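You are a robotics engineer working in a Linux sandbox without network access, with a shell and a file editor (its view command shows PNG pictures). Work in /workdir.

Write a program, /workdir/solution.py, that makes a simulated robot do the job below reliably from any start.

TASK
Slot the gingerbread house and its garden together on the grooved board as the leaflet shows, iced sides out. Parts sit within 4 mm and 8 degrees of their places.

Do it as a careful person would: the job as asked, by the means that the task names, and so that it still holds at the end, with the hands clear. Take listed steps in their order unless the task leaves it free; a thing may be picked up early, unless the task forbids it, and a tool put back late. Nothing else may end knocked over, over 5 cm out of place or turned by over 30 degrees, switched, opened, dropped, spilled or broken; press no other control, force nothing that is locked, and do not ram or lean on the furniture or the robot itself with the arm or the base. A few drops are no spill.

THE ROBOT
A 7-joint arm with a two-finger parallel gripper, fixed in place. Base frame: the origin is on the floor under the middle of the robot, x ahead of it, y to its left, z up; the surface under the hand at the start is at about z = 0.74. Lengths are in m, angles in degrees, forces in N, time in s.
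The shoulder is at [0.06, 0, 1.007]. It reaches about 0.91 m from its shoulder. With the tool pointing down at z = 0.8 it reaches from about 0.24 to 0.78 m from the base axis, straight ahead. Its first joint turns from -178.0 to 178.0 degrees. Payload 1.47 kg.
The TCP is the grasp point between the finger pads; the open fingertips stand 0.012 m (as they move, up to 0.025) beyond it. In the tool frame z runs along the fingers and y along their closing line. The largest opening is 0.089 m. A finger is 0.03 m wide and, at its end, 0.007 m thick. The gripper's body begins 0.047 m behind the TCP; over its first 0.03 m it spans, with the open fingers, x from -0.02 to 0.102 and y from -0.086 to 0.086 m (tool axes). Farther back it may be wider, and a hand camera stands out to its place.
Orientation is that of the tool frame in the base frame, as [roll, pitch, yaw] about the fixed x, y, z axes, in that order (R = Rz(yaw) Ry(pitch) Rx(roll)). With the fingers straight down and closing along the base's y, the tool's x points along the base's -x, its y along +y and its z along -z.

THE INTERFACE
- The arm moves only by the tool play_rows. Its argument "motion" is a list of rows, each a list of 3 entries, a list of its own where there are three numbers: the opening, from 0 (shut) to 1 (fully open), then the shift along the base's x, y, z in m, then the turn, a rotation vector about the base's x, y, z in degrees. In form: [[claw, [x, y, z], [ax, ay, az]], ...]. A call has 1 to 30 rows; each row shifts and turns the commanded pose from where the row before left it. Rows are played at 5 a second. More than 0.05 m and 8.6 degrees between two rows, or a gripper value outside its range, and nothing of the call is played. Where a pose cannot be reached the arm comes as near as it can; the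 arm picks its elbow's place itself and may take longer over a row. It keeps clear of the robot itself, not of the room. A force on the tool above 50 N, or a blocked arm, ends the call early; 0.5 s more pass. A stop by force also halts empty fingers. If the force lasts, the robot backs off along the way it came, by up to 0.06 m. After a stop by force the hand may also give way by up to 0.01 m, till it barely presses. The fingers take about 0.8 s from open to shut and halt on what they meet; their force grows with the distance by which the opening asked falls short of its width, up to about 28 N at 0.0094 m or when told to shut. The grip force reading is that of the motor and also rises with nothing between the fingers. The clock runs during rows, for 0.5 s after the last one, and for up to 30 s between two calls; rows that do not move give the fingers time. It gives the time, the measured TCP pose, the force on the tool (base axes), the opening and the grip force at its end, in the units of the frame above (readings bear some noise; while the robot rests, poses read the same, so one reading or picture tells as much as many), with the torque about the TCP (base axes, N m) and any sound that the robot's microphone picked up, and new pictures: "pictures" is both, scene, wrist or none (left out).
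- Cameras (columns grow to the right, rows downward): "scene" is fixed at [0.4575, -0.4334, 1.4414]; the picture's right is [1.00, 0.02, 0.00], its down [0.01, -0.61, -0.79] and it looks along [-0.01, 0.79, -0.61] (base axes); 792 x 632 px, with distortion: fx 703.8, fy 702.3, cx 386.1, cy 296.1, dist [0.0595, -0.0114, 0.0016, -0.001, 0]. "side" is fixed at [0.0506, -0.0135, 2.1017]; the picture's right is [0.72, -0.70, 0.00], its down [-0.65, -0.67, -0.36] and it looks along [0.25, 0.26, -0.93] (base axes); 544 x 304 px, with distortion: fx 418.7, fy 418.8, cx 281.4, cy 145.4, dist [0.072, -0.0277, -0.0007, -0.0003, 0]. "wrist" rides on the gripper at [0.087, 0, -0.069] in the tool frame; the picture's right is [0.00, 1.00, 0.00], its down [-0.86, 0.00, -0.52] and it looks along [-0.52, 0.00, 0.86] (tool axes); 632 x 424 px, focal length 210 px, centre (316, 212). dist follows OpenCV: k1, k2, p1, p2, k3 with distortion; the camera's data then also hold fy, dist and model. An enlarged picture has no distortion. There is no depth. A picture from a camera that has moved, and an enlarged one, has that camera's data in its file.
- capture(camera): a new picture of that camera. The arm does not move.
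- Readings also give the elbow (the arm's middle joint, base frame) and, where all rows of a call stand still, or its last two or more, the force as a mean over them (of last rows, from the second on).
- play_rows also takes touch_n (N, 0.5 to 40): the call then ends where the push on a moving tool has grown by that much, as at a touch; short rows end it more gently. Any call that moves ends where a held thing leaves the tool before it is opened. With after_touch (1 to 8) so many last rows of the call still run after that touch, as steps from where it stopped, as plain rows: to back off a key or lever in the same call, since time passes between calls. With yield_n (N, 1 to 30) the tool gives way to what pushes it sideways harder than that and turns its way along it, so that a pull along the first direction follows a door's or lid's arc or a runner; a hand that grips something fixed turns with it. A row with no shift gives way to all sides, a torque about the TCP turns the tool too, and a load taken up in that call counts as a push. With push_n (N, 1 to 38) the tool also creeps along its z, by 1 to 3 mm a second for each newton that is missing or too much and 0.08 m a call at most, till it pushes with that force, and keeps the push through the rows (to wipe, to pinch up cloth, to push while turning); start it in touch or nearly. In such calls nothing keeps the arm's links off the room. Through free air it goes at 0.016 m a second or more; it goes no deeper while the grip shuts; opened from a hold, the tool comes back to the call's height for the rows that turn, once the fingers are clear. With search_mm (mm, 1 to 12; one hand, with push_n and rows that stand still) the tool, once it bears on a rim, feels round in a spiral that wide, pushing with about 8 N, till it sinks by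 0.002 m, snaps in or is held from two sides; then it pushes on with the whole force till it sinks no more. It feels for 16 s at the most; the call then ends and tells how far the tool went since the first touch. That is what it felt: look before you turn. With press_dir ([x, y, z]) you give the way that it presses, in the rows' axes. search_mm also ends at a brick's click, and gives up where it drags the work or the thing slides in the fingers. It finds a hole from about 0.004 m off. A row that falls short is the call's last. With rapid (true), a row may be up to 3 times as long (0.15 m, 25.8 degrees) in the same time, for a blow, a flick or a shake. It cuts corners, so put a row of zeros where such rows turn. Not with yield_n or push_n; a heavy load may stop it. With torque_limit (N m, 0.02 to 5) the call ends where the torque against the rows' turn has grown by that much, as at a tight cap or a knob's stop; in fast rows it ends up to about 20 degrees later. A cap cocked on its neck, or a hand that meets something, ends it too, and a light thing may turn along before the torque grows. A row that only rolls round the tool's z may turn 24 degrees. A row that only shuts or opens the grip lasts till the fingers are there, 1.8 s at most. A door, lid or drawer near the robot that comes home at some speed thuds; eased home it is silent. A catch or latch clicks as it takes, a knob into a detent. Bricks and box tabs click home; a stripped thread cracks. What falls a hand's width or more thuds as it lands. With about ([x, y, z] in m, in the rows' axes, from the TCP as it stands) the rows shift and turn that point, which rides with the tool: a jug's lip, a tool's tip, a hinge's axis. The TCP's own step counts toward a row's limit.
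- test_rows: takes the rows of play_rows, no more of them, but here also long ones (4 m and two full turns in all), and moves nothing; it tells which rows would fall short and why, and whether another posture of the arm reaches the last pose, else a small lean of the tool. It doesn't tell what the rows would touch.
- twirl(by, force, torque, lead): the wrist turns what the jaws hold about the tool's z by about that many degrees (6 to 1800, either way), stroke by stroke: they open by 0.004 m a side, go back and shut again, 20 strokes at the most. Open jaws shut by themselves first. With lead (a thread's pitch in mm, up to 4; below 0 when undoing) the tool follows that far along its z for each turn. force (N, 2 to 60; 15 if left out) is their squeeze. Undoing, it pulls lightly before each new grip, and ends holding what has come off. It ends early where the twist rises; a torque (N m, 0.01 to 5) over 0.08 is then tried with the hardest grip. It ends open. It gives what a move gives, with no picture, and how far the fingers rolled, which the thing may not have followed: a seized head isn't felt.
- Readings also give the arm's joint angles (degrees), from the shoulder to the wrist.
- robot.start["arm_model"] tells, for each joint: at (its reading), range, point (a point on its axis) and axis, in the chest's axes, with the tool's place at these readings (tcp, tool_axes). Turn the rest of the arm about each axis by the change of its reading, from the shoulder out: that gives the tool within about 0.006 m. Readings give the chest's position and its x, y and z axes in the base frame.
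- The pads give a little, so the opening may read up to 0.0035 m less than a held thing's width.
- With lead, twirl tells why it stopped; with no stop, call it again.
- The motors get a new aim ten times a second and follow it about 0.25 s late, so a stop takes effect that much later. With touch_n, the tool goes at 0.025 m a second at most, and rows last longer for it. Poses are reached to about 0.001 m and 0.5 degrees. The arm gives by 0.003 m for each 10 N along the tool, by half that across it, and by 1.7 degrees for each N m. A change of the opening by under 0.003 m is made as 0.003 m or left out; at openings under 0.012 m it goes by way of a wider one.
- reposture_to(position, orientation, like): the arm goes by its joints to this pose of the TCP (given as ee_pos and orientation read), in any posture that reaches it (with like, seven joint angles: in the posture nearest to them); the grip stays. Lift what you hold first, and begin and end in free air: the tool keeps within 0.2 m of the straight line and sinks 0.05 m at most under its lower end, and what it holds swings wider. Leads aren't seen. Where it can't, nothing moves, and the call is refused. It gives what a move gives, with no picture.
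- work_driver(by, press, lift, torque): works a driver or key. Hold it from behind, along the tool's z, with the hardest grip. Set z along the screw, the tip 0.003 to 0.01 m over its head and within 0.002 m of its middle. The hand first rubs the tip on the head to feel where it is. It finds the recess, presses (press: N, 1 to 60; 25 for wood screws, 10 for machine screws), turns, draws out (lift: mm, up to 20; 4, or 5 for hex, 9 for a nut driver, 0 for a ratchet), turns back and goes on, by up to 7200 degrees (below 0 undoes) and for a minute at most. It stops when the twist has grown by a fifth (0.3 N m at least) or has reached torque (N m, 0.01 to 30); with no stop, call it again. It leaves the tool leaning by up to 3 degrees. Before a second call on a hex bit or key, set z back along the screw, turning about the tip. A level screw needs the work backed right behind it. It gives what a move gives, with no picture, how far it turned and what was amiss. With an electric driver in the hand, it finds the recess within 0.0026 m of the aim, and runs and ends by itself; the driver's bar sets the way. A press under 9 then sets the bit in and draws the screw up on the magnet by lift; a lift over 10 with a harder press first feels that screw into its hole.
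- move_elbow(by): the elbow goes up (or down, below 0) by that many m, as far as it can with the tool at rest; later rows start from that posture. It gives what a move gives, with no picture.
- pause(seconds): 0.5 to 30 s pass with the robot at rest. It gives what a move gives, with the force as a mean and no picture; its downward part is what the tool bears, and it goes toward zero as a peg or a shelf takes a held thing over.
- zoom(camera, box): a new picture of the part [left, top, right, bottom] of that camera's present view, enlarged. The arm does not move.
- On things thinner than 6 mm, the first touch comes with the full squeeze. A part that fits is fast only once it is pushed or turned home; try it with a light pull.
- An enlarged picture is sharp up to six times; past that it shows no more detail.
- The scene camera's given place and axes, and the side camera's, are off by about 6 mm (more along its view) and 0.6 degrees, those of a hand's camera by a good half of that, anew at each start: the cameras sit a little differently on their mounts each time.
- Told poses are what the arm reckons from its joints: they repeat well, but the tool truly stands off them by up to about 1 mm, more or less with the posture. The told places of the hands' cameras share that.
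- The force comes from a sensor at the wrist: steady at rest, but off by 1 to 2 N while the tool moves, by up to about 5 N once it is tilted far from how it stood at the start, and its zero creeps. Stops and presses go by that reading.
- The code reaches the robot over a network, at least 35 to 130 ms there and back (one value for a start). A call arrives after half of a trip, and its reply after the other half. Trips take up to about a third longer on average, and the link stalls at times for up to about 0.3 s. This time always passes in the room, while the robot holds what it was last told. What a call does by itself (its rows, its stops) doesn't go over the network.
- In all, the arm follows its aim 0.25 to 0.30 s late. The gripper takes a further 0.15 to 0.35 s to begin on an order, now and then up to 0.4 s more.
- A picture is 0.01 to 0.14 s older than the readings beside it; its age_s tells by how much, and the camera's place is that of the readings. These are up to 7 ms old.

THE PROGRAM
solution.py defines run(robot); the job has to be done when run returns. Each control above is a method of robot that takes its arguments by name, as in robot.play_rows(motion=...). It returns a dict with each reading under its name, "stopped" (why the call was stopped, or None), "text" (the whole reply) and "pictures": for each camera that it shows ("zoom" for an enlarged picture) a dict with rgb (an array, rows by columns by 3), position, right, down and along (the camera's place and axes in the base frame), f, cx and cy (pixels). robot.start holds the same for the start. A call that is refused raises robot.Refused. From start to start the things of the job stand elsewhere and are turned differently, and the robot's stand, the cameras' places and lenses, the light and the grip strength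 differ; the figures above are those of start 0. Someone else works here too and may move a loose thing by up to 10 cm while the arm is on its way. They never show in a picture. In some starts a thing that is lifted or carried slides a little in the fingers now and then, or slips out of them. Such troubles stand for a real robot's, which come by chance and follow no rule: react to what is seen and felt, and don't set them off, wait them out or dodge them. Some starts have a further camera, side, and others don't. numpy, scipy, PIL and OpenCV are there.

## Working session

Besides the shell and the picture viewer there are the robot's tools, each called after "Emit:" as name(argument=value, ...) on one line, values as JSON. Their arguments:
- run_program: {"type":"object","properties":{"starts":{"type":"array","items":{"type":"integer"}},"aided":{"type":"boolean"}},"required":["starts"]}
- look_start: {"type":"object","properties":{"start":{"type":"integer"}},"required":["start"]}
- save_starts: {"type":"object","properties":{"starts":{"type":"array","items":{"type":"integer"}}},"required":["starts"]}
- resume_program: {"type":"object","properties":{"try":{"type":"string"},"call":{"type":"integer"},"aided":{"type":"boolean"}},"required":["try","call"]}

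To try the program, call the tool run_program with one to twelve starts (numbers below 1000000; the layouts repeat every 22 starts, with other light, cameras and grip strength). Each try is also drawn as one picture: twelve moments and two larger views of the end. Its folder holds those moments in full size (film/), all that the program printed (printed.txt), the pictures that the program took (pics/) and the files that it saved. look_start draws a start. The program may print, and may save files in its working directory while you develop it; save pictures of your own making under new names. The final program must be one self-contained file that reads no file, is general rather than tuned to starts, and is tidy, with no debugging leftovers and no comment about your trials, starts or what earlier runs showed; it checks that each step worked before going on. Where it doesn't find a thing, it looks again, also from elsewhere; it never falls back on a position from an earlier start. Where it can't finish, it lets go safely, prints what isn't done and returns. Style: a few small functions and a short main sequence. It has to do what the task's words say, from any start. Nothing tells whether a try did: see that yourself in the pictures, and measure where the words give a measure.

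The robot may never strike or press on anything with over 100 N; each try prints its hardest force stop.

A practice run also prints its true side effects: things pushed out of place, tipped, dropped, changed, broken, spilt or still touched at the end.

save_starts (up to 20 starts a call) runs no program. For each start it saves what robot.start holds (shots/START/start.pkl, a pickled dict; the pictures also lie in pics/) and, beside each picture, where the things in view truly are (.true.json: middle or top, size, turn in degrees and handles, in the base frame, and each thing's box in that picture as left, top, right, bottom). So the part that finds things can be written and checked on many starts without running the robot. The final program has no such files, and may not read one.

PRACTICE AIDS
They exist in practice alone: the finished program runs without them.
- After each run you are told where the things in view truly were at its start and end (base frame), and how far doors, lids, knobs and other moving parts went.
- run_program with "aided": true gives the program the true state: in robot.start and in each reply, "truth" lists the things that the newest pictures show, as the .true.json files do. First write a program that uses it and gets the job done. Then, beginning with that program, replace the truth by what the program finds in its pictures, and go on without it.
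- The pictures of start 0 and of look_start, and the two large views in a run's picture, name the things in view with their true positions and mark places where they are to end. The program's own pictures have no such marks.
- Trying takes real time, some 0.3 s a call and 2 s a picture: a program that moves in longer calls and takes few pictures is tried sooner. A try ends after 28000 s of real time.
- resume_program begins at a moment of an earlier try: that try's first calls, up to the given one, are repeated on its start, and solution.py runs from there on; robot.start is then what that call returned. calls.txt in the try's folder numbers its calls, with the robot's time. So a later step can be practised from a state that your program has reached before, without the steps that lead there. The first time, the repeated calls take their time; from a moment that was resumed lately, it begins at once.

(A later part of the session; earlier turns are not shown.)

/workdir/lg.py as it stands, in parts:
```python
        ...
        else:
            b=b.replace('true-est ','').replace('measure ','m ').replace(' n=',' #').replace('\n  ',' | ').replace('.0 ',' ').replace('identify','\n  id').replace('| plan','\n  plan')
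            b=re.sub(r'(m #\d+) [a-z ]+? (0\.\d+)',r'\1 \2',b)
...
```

```bash
cd /workdir; python lg.py 051 | sed 's/true-est//g' | cut -c1-420 | head -120; tail -5 /tmp/adv0.txt; wc -l /tmp/adv?.txt
```

```text
051_start33 12 parts
== window gable #15 
  plan F20 > board 20 depth 12 | held #21 w 5.7/7 | LET FALL at [559 -398 896] | iced -0.846 | 
  id #42 window gable True 0.80 [547 -397 810] [563 -396 745] normal [0.90 0.37 0.22] [0.5 -0.2 0.1] yaw 0 tilt 13 | review #42 3 
  plan F13 > board 0 depth 12 | held #48 w 5.7/7 | touch #53 [0.8 0.2 0.3 0.3 -0 -0.3] | iced -0.776 | in place True
== roof #156 
  plan F10 > board 17 depth 10 | held #162 w 6.1/7 | LET FALL at [483 -269 924] | iced -1.081 | 
  id #183 roof True 0.94 [495 -263 855] [524 -256 885] normal [0.69 0.17 -0.70] [-0.3 0.1 -0.1] yaw -180 tilt 45 | review #183 5 | iced -1.078 | NUDGED #195 [-3.5 -0.5 -0.7] > [-0.2 -0.5 -0.5]
== tall tree #237 
  plan F0 > board 0 depth 67 | m #240 0.77 [2.2 0 -0.0] yaw 0 tilt 0 | held #243 w 5.7/7 | touch #249 [0.7 -0.3 32.4 -0.2 0.1 -0.2] | touch #252 [-2.4 0.6 -0.3 -0.2 0.1 -0.3] | in place True
== fence #283 
  plan F10 > board 11 depth 12 | m #286 0.57 [0.8 -0.1 0.0] yaw -0 tilt 0 | held #289 w 6.1/7 |  ! 291 None ['heard: thud'] | LET FALL at [369 -343 925] | 
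  id #310 fence True 0.98 [365 -411 745] [371 -394 744] normal [0.00 0.00 1.00] [0.1 -0.5 -0.5] yaw 1 tilt 90 | review #310 7 
  plan E55 > board 39 depth 12 | reach #317 True [-0.3 0.1 -1.4] | held #319 w 60.4/64 | touch #324 [0.5 -0.8 7.5 0.1 0.1 -0.1] | touch #327 [0.1 1.1 1 -0 0 -0.1] | in place True
== dog #337 
  plan F10 > board 10 depth 12 | held #343 w 5.3/7 | LET FALL at [377 -112 837] | 
  id #365 dog True 0.83 [392 -65 770] [391 -65 741] normal [0.84 -0.54 -0.02] [0.2 0.1 -0.9] yaw -1 tilt 0 | review #365 5 
  plan F12 > board 10 depth 12 | held #371 w 5.3/7 | touch #376 [0.5 -0.3 1.9 0.2 -0.2 -0.2] | pressed [0.2 0.5 1.2 0.2 -0.8 -0.1] | in place True | review #395 12
   plain offsets 1(0.91) 0(0.96) 1(0.91) 1(0.93) 2(0.94) 0(0.85) 1(0.96)
051_start34 12 parts
== wall #83 
  plan F0 > board 0 depth 100 | held #89 w 5.2/7 |  ! 91 None ['heard: thud'] | LET FALL at [611 200 955] | iced -1.090 | 
  id #110 wall True 0.94 [652 195 754] [660 157 755] normal [-0.17 -0.04 -0.98] [-0.6 1.3 -0.4] yaw 0 tilt 90 | review #110 5 
  plan E40 > rack 35 depth 12 | reach #116 True [-0.7 0.1 -0.2] | held #118 w 73.2/78 | m #120 0.58 [1.1 -0 -0.8] yaw 2 tilt 90 | touch #124 [-1.6 -0.7 -0.1 -0.1 0.2 0.4] | m #134 0.25 [0.1 6.4 -0.9] yaw -0 tilt 90 | iced -1.006 | 
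  id #150 wall True 0.92 [262 459 810] [288 429 811] normal [-0.71 -0.63 -0.31] [-0.2 0.7 -0.0] yaw 0 tilt 90 | review #150 4 | in place False [92.9 281.6 22.4 -57 71.8 31.9] 
  plan F35 > rack 60 depth 12 | held #156 w 5.2/7 | touch #162 [-0.3 -0.4 -0.6 -0.2 0.1 -0.5] | iced -0.789 | in place False [-126.9 -298.9 -5 11.6 -17.1 -113.0] 
  plan F20 > board 10 depth 100 | held #178 w 5.2/7 | m #180 0.86 [0.2 0 2.2] yaw -0 tilt 0 | no touch #185 [0.1 -0.5 -1.8 -0.1 0.1 -0.2] | m #195 0.95 [0.2 0.3 2.3] yaw -0 tilt 0 | iced -0.611 | in place True
== short tree #266 
  plan F20 > board 20 depth 12 | m #269 0.52 [-0 -1 0.0] yaw 0 tilt 0 | held #272 w 6.0/7 |  ! 274 None ['heard: thud'] | LET FALL at [597 276 845] | 
  id #293 short tree True 0.94 [614 321 755] [604 289 754] normal [0.01 -0.00 1.00] [0.3 -1 0.1] yaw -180 tilt 90 | review #293 6 
  plan E5 > None 5 depth 0 | reach #299 True [0.2 -0.1 1.1] | held #301 w 46.4/49 | touch #306 [0.3 1.1 -0 0.2 -0.2 -0.3] | in place False [-569.8 87.9 -38.8 75.1 59.5 59.4] 
  plan E45 > rack 40 depth 12 | reach #322 True [1.1 -0.4 -0.7] | held #324 w 45.6/49 | touch #332 [0.1 -0 0.3 -0.2 -0.3 0.1] | in place False [159.3 -235 -2.4 0.3 0.1 156.6] 
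  plan F20 > board 20 depth 12 | held #349 w 6.0/7 | touch #354 [0.1 -0.4 -0.1 -0 -0.2 -0.1] | in place True
== fence #409 
  plan F10 > board 11 depth 12 | m #412 0.46 [1.1 -0.3 0.0] yaw 0 tilt 0 | held #415 w 6.0/7 | LET FALL at [569 84 835] | 
  id #436 fence True 0.97 [583 69 745] [573 53 744] normal [-0.00 0.00 -1.00] [-1.1 0.5 0.4] yaw -0 tilt 90 | review #436 5 
  plan E50 > board 44 depth 12 | reach #443 True [0.6 -0.2 -1.3] | held #445 w 60.0/64 | touch #450 [0.5 0.6 7.8 0.2 0.3 0.0] | touch #453 [0.1 2.9 9.6 0.3 0.3 0.0] | touch #456 [0.2 -1.3 1.1 0.3 0.2 -0.0] | in place True
   plain offsets 0(0.95) 0(0.88) 1(0.95) 1(0.97) 1(0.92) 0(0.87) 1(0.92) 1(0.92) 0(0.88)
051_start35 9 parts
== window gable #15 
  plan F10 > board 10 depth 12 | held #21 w 6.3/7 | LET FALL at [593 250 943] | iced -0.844 | 
  id #42 window gable True 0.96 [649 252 813] [644 248 746] normal [-0.55 0.84 -0.02] [-0.4 1 -0.1] yaw 0 tilt 6 | review #42 2 
  plan F6 > board 0 depth 12 | held #48 w 6.3/7 | touch #53 [0.2 -0.7 0.2 0 0 -0.2] | iced -0.803 | in place True
== door gable #63 
  plan F0 > board 0 depth 12 | held #69 w 6.3/7 | m #71 0.75 [-2.3 -0.1 -25.0] yaw 0 tilt 1 | touch x4 last pressed [1.3 2.1 25.2 -0.1 -0.5 -0.0] | iced -0.686 | in place True
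== wall #119 
  plan F0 > board 0 depth 100 | held #125 w 6.3/7 |  ! 127 None ['heard: thud'] | LET FALL at [543 194 955] | iced 1.090 | 
  id #146 wall True 0.97 [577 223 759] [579 185 763] normal [-0.13 -0.15 -0.98] [-0.9 0.6 0.8] yaw -0 tilt 98 | review #146 5 | drag tilt 0 [20 0 0] | iced -1.090 | 
  id #167 wall True 0.97 [599 224 756] [599 185 761] normal [-0.11 -0.13 -0.98] [-0.3 0.8 1.1] yaw 0 tilt 97 | review #167 4 
  plan E39 > rack 40 depth 12 | reach #174 True [0.3 -0.7 1.0] | held #176 w 74.0/78 | touch #183 [0.2 0.5 0.5 0.1 -0.1 0.3] | iced -1.037 | in place False [38.7 355.4 23.6 45.8 84.8 -62.4] 
  plan F61 > board 30 depth 100 | held #199 w 6.3/7 | touch #206 [0.5 -1.1 -1 -0.3 -0.1 -0.4] | iced -0.833 | in place True
== roof #241 
  plan F0 > board 14 depth 10 | held #247 w 5.9/7 |  ! 249 None ['heard: thud'] | LET FALL at [532 219 921] | iced -0.892 | 
  id #268 roof True 0.99 [605 175 761] [583 212 765] normal [0.10 -0.09 0.99] [-0 -0.7 -0.3] yaw 0 tilt 97 | review #268 7 
  plan E53 > rack 30 depth 12 | reach #274 True [-1.8 0.1 1.5] | held #276 w 80.7/85 | m #279 0.79 [1.6 0.1 -1.0] yaw -2 tilt 89 | touch #282 [-1.5 0.4 0.4 0.2 0.1 0.0] | iced -0.769 | in place False [12.7 264.7 210.7 97.1 89.2 -14.0] 
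  plan F61 > board 33 depth 10 | held #298 w 5.9/7 | touch #303 [-0.3 -0.2 -0.1 -0 0.1 0.3] | iced -1.080 | in place True
== short tree #337 
  plan F20 > board 20 depth 12 | m #340 0.55 [-0.8 0.1 -0.0] yaw -0 tilt 0 | held #343 w 6.3/7 |  ! 345 None ['heard: thud'] | LET FALL at [568 149 905] | 
  id #364 short tree True 0.95 [544 110 772] [572 92 774] normal [0.53 0.84 0.03] [0.3 0.9 0.9] yaw -1 tilt 93 | review #364 6 
  plan F43 > rack 50 depth 12 | held #370 w 6.3/7 | touch #375 [-0.2 -0.5 0.2 -0.1 -0.1 0.0] | in place False [161.4 117.2 -1.4 0.1 0.3 -173.4] 
  plan F10 > board 10 depth 12 | held #391 w 6.3/7 | touch #396 [0 -0.2 2.4 0.3 0 -0.1] | pressed [-0.2 -0.8 2.3 0.2 0 -0.1] | in place True
== tall tree #407 
  plan F10 > board 10 depth 67 | held #413 w 5.9/7 | LET FALL at [585 121 894] | 
  id #434 tall tree True 0.81 [650 89 763] [619 128 763] normal [-0.25 -0.28 0.93] [0.2 -1.9 -1.4] yaw -180 tilt 95 | review #434 4 | no plan | drag tilt 0 [-26 31 0] | 
  id #455 tall tree True 0.84 [645 93 763] [615 132 763] normal [-0.24 -0.30 0.92] [0.2 -1 -1.2] yaw -180 tilt 96 | review #455 3 | no plan | drag tilt 0 [15 -13 0] | 
  id #476 tall tree True 0.83 [646 92 764] [615 130 762] normal [-0.24 -0.29 0.93] [-0.2 -0.9 -1.3] yaw 180 tilt 95 | review #476 2 | no plan | no drag | 
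  id #492 tall tree True 0.82 [647 92 762] [615 130 763] normal [0.23 0.29 -0.93] [0.5 1.4 -1.2] yaw -0 tilt 95 | review #492 2 | no plan | no drag | 
  id #508 tall tree True 0.83 [647 92 763] [615 131 762] normal [-0.24 -0.29 0.93] [-0.3 -0.8 -1.0] yaw 180 tilt 95 | review #508 2 | no plan | no drag | 
  id #524 tall tree True 0.81 [646 92 763] [615 130 762] normal [0.23 0.27 -0.93] [0.3 1.3 -1.3] yaw -0 tilt 95 | review #524 2 | no plan | no drag | 
  id #540 tall tree True 0.82 [647 92 762] [615 131 762] normal [0.21 0.26 -0.94] [0.4 1.2 -1.0] yaw -1 tilt 95 | review #540 2 
  plan E44 > None 45 depth 0 | reach #546 False [3 -1.1 -3.6] | 
  id #564 tall tree True 0.82 [646 92 763] [615 130 763] normal [0.24 0.28 -0.93] [0.6 1.4 -1.2] yaw -0 tilt 95 | review #564 2 | no plan | no drag | 
  id #580 tall tree True 0.81 [647 92 763] [615 131 762] normal [0.24 0.29 -0.93] [0.5 0.9 -1.2] yaw -0 tilt 95 | review #580 2 | no plan | no drag | 
  id #596 tall tree True 0.83 [647 92 763] [615 130 763] normal [0.23 0.28 -0.93] [0.3 1.1 -1.2] yaw -0 tilt 95 | review #596 2 | no plan | no drag | 
  id #612 tall tree True 0.82 [647 92 761] [615 131 763] normal [0.22 0.25 -0.94] [0.5 1.8 -1.1] yaw -1 tilt 95 | review #612 2 | no plan | no drag | 
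  id #628 tall tree True 0.81 [647 92 762] [615 131 763] normal [-0.24 -0.29 0.93] [-0.4 -1.1 -1.2] yaw 180 tilt 95 | review #628 2 | no plan | no drag | 
  id #644 tall tree True 0.82 [646 92 762] [615 131 762] normal [0.23 0.27 -0.94] [0.5 1.3 -1.2] yaw -0 tilt 95 | review #644 2 | no plan | no drag | 
  id #660 tall tree True 0.80 [646 92 762] [615 131 763] normal [0.21 0.26 -0.94] [0.6 1.3 -1.1] yaw -1 tilt 95 | review #660 2 | no plan | no drag | 
  id #676 tall tree True 0.81 [646 92 762] [615 131 763] normal [0.24 0.28 -0.93] [0.5 1.7 -1.1] yaw -0 tilt 95 | review #676 2 | no plan | no drag | 
  id #692 tall tree True 0.80 [646 92 763] [615 131 763] normal [0.23 0.28 -0.93] [0.4 1.2 -1.2] yaw -0 tilt 95 | review #692 2
   plain offsets 1(0.95) 2(0.97) 1(0.86)
051_start36 12 parts
== fence #234 
  plan F10 > board 11 depth 12 | held #241 w 6.0/7 | LET FALL at [388 349 835] | 
  id #262 fence True 0.98 [410 339 758] [393 336 768] normal [0.38 0.07 0.92] [-0.3 -1.5 0.4] yaw -180 tilt 109 | review #262 8 | no plan | drag tilt 20 [40 113 -24] | 
  id #284 fence True 0.97 [419 385 753] [401 383 753] normal [-0.02 0.29 0.96] [0.8 -0.7 -0.5] yaw 180 tilt 90 | review #284 8 
  plan E29 > None 25 depth 0 | reach #290 True [1.9 0.7 -2.6] | held #292 w 60.3/64 | touch #296 [0.1 0.7 0.5 -0 -0.1 0.5] | in place False [-244.7 -268.4 -25.7 20.9 -116.2 -116.2] 
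  plan E50 > board 44 depth 12 | reach #313 True [0.3 -1.2 -1.3] | held #315 w 60.3/64 | touch #320 [0.1 -0.7 7.1 0 0.3 -0.1] | touch #323 [-0.3 1.2 0.5 -0.1 0.3 -0.2] | m #333 0.91 [0.3 0.8 2.9] yaw -180 tilt 0 | in place True
== dog #355 
  plan F10 > board 10 depth 12 | m #358 0.59 [-1.6 -0.4 -0.0] yaw -0 tilt 0 | held #361 w 6.3/7 |  ! 363 None ['heard: thud'] | LET FALL at [350 325 897] | 
  id #383 dog True 0.89 [309 393 778] [310 393 749] normal [0.52 0.86 0.00] [-0.8 -0.5 -0.9] yaw 0 tilt 0 | review #383 7 
  plan F12 > board 10 depth 12 | held #389 w 6.3/7 | touch #394 [-0.3 0.5 5.2 0.5 -0.2 -0.2] | pressed [-0.1 0.5 1.4 0.4 -0.3 -0.2] | in place True | review #413 12
   plain offsets 0(0.94) 0(0.89) 2(0.97) 2(0.94) 1(0.93) 1(0.94) 0(0.92) 1(0.95) 2(0.93) 1(0.97)
051_start37 5 parts
== window gable #17 
  plan F30 > board 30 depth 12 | held #23 w 5.6/7 |  ! 25 None ['heard: thud'] | LET FALL at [529 402 967] | iced -0.893 | 
  id #44 window gable True 0.96 [530 436 762] [597 437 761] normal [0.02 0.00 1.00] [0.9 -0.3 -0.1] yaw 0 tilt 90 | review #44 3 
  plan E44 > board 45 depth 12 | reach #50 True [-0.7 0.1 1.4] | held #52 w 71.2/75.6 | touch #57 [-1 -0.8 2 -0.2 0.3 -0.1] | iced -0.884 | in place True
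== roof #139 
  plan F10 > board 17 depth 10 | held #145 w 6.1/7 |  ! 147 None ['heard: thud, thud'] |  ! 148 None ['heard: thud'] | LET FALL at [370 365 924] | m #175 0.07 [-317.6 164.5 -81.2] yaw 9 tilt 0 | m #183 0.05 [-319 131.2 38.5] yaw 9 tilt 0
   plain offsets 1(0.90) 1(0.95) 1(0.98)
051_start38 12 parts
== roof #107 
  plan F0 > board 14 depth 10 | held #113 w 5.5/7 |  ! 115 None ['heard: thud'] | LET FALL at [502 47 982] | iced -0.407 | 
  id #134 roof True 0.79 [495 84 788] [494 84 831] normal [0.94 0.33 0.01] [0.2 -0.2 -1.3] yaw 180 tilt 0 | review #134 2 
  plan F1 > board 14 depth 10 | held #140 w 5.5/7 | m #143 0.77 [-0.4 0.3 -2.2] yaw -180 tilt 14 | no touch #146 [0.3 -0.6 2.4 0.3 0 -0.0] | iced -1.070 | in place True
== roof #158 
  plan F10 > board 17 depth 10 | held #164 w 5.5/7 | LET FALL at [470 -233 924] | iced 1.085 | 
  id #185 roof True 0.96 [483 -233 855] [513 -239 885] normal [0.69 -0.14 -0.71] [-0.2 -0.7 0.5] yaw 180 tilt 45 | review #185 5 | iced -1.083 | NUDGED #197 [-3.8 0.3 0.1] > [0 -0.1 -0.4]
== short tree #221 
  plan F20 > board 20 depth 12 | m #224 0.48 [0.1 0 0.0] yaw 0 tilt 0 | held #227 w 5.5/7 | touch #232 [-0.2 -0.7 0.2 0.2 0 -0.0] | m #242 0.96 [0.2 -0.2 2.0] yaw -0 tilt 0 | in place True
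== tall tree #242 
  plan F10 > board 10 depth 67 | held #248 w 6.0/7 |  ! 250 None ['heard: thud'] | LET FALL at [420 -388 923] | 
  id #269 tall tree True 0.82 [368 -299 753] [366 -348 744] normal [-0.03 -0.18 0.98] [-0.2 -1 0.6] yaw 1 tilt 81 | review #269 9 
  plan E15 > None 5 depth 0 | reach #275 True [1.4 0.1 2.2] | held #277 w 48.1/52 | touch #283 [0.6 1.9 -0.2 -0 -0.1 0.1] | m #293 0.84 [0.1 -2.5 -0.3] yaw 1 tilt 90 | in place False [-522.9 29 -53.9 44.6 98.6 98.4] 
  plan E45 > rack 40 depth 12 | reach #299 True [0 -0.1 -1.0] | held #301 w 46.7/52 | touch #309 [-0.5 -0.3 0.5 -0.2 0.1 -0.1] | in place False [246.1 86.4 -2.2 0.4 -8.2 -161.8] 
  plan F11 > board 10 depth 67 | held #326 w 6.0/7 | touch #332 [-0.1 -0.1 0.4 -0 -0 0.2] | in place True
   plain offsets 1(0.89) 1(0.87) 1(0.97) 0(0.92) 1(0.94) 1(0.96) 0(0.95) 1(0.87)
  File "<string>", line 876, in go_to
  File "<string>", line 786, in travel
  File "<string>", line 773, in through
  File "<string>", line 739, in follow
AttributeError: 'Fake' object has no attribute 'play_rows'
  18 /tmp/adv0.txt
 112 /tmp/adv1.txt
 130 total
```

View /workdir/runs/051_start37/film.png

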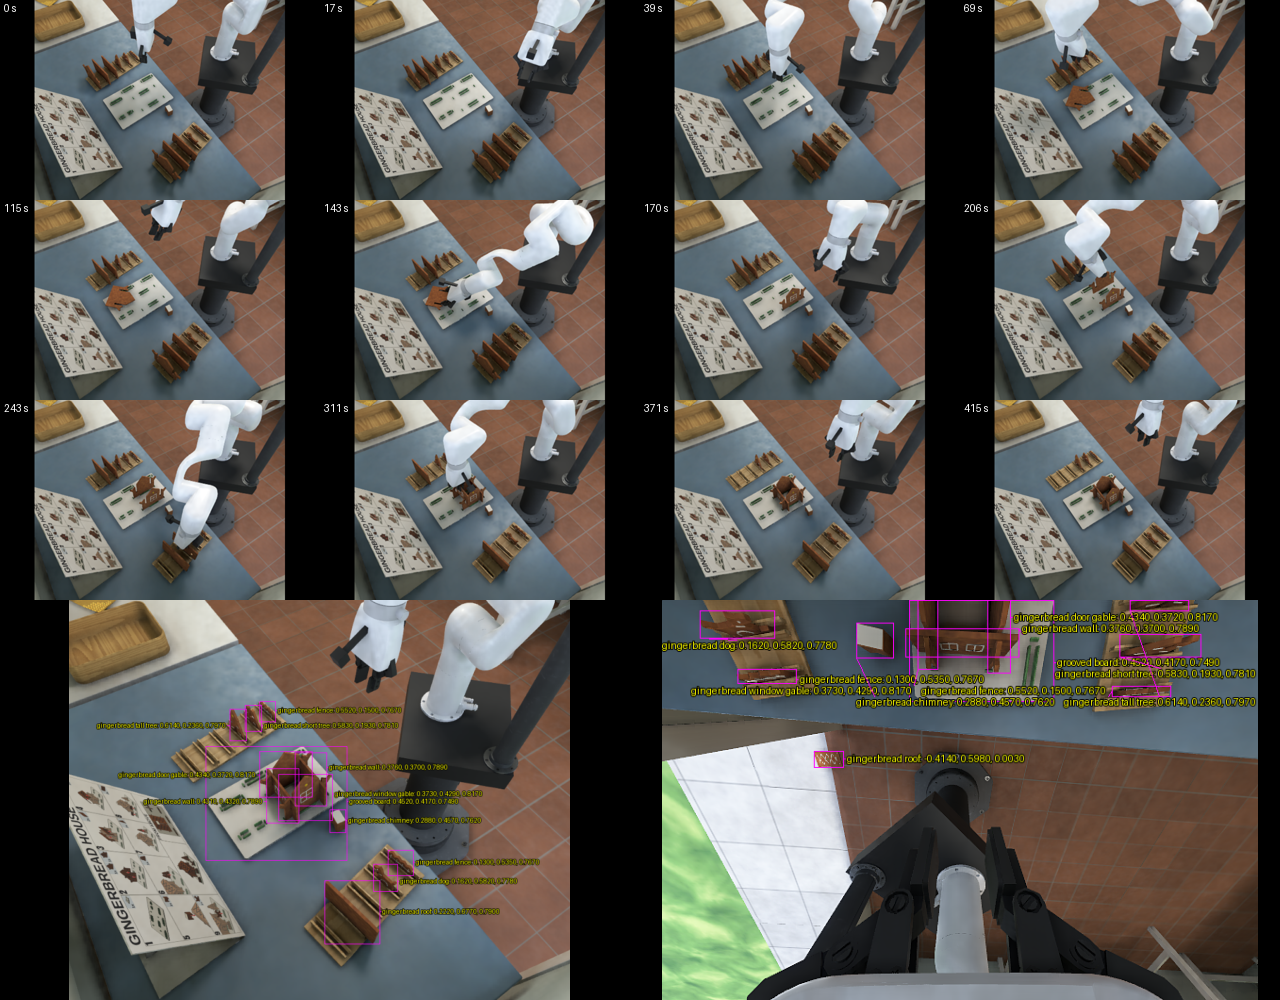

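```bash
cd /workdir; pkill -f t_adv.py; ps aux | head -30; wc -l src/*.py; grep -c . /tmp/adv1.txt; grep -E "TROUBLE|FLOOR" /tmp/adv1.txt | cut -c1-220 | head -40
```

```text
USER       PID %CPU %MEM    VSZ   RSS TTY      STAT START   TIME COMMAND
root         1  0.3  0.3  67152 14196 ?        S<Ll Dec25   3:07 /process_api --firecracker-init --addr 0.0.0.0:2024 --max-ws-buffer-size 32768 --block-local-connections --log-vsock-port 5002 --control-vsock-port 5001 --listen-vsock-port 2024 --tcp-readiness-only --auth-required
root         2  0.0  0.0      0     0 ?        S    Dec25   0:00 [kthreadd]
root         3  0.0  0.0      0     0 ?        S    Dec25   0:00 [pool_workqueue_release]
root         4  0.0  0.0      0     0 ?        I<   Dec25   0:00 [kworker/R-rcu_gp]
root         5  0.0  0.0      0     0 ?        I<   Dec25   0:00 [kworker/R-sync_wq]
root         6  0.0  0.0      0     0 ?        I<   Dec25   0:00 [kworker/R-kvfree_rcu_reclaim]
root         7  0.0  0.0      0     0 ?        I<   Dec25   0:00 [kworker/R-slub_flushwq]
root         8  0.0  0.0      0     0 ?        I<   Dec25   0:00 [kworker/R-netns]
root        10  0.0  0.0      0     0 ?        I<   Dec25   0:00 [kworker/0:0H-kblockd]
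root        13  0.0  0.0      0     0 ?        I<   Dec25   0:00 [kworker/R-mm_percpu_wq]
root        14  0.0  0.0      0     0 ?        S    Dec25   0:00 [ksoftirqd/0]
root        15  0.0  0.0      0     0 ?        I    Dec25   0:08 [rcu_preempt]
root        16  0.0  0.0      0     0 ?        S    Dec25   0:00 [rcu_exp_par_gp_kthread_worker/0]
root        17  0.0  0.0      0     0 ?        S    Dec25   0:00 [rcu_exp_gp_kthread_worker]
root        18  0.0  0.0      0     0 ?        S    Dec25   0:00 [migration/0]
root        19  0.0  0.0      0     0 ?        I<   Dec25   0:00 [kworker/R-vmap_drain]
root        20  0.0  0.0      0     0 ?        I<   Dec25   0:00 [kworker/R-vmap_drain_helpers]
root        21  0.0  0.0      0     0 ?        S    Dec25   0:00 [cpuhp/0]
root        22  0.0  0.0      0     0 ?        S    Dec25   0:00 [cpuhp/1]
root        23  0.0  0.0      0     0 ?        S    Dec25   0:00 [migration/1]
root        24  0.0  0.0      0     0 ?        S    Dec25   0:00 [ksoftirqd/1]
root        26  0.0  0.0      0     0 ?        I<   Dec25   0:00 [kworker/1:0H-kblockd]
root        27  0.0  0.0      0     0 ?        S    Dec25   0:00 [kdevtmpfs]
root        28  0.0  0.0      0     0 ?        I<   Dec25   0:00 [kworker/R-inet_frag_wq]
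root        29  0.0  0.0      0     0 ?        I    Dec25   0:00 [rcu_tasks_kthread]
root        30  0.0  0.0      0     0 ?        I    Dec25   0:00 [rcu_tasks_rude_kthread]
root        31  0.0  0.0      0     0 ?        I<   Dec25   0:00 [kworker/R-cgroup_pidlist_destroy]
root        32  0.0  0.0      0     0 ?        S    Dec25   0:00 [kauditd]
root        33  0.0  0.0      0     0 ?        S<   Dec25   0:00 [pr/ttyS0]
  219 src/a_model.py
  382 src/b_vision.py
  236 src/c_arm.py
  264 src/d_table.py
  331 src/e_plan.py
  281 src/f_job.py
 1713 total
112
97 1 door gable :none* :none* wind:F43>home wind:none TROUBLE standing z910 lean 67 2s
107 1 dog :none* :none* fenc:none TROUBLE standing z769 lean 7 301s
189 4 fence FLOOR 0s
```

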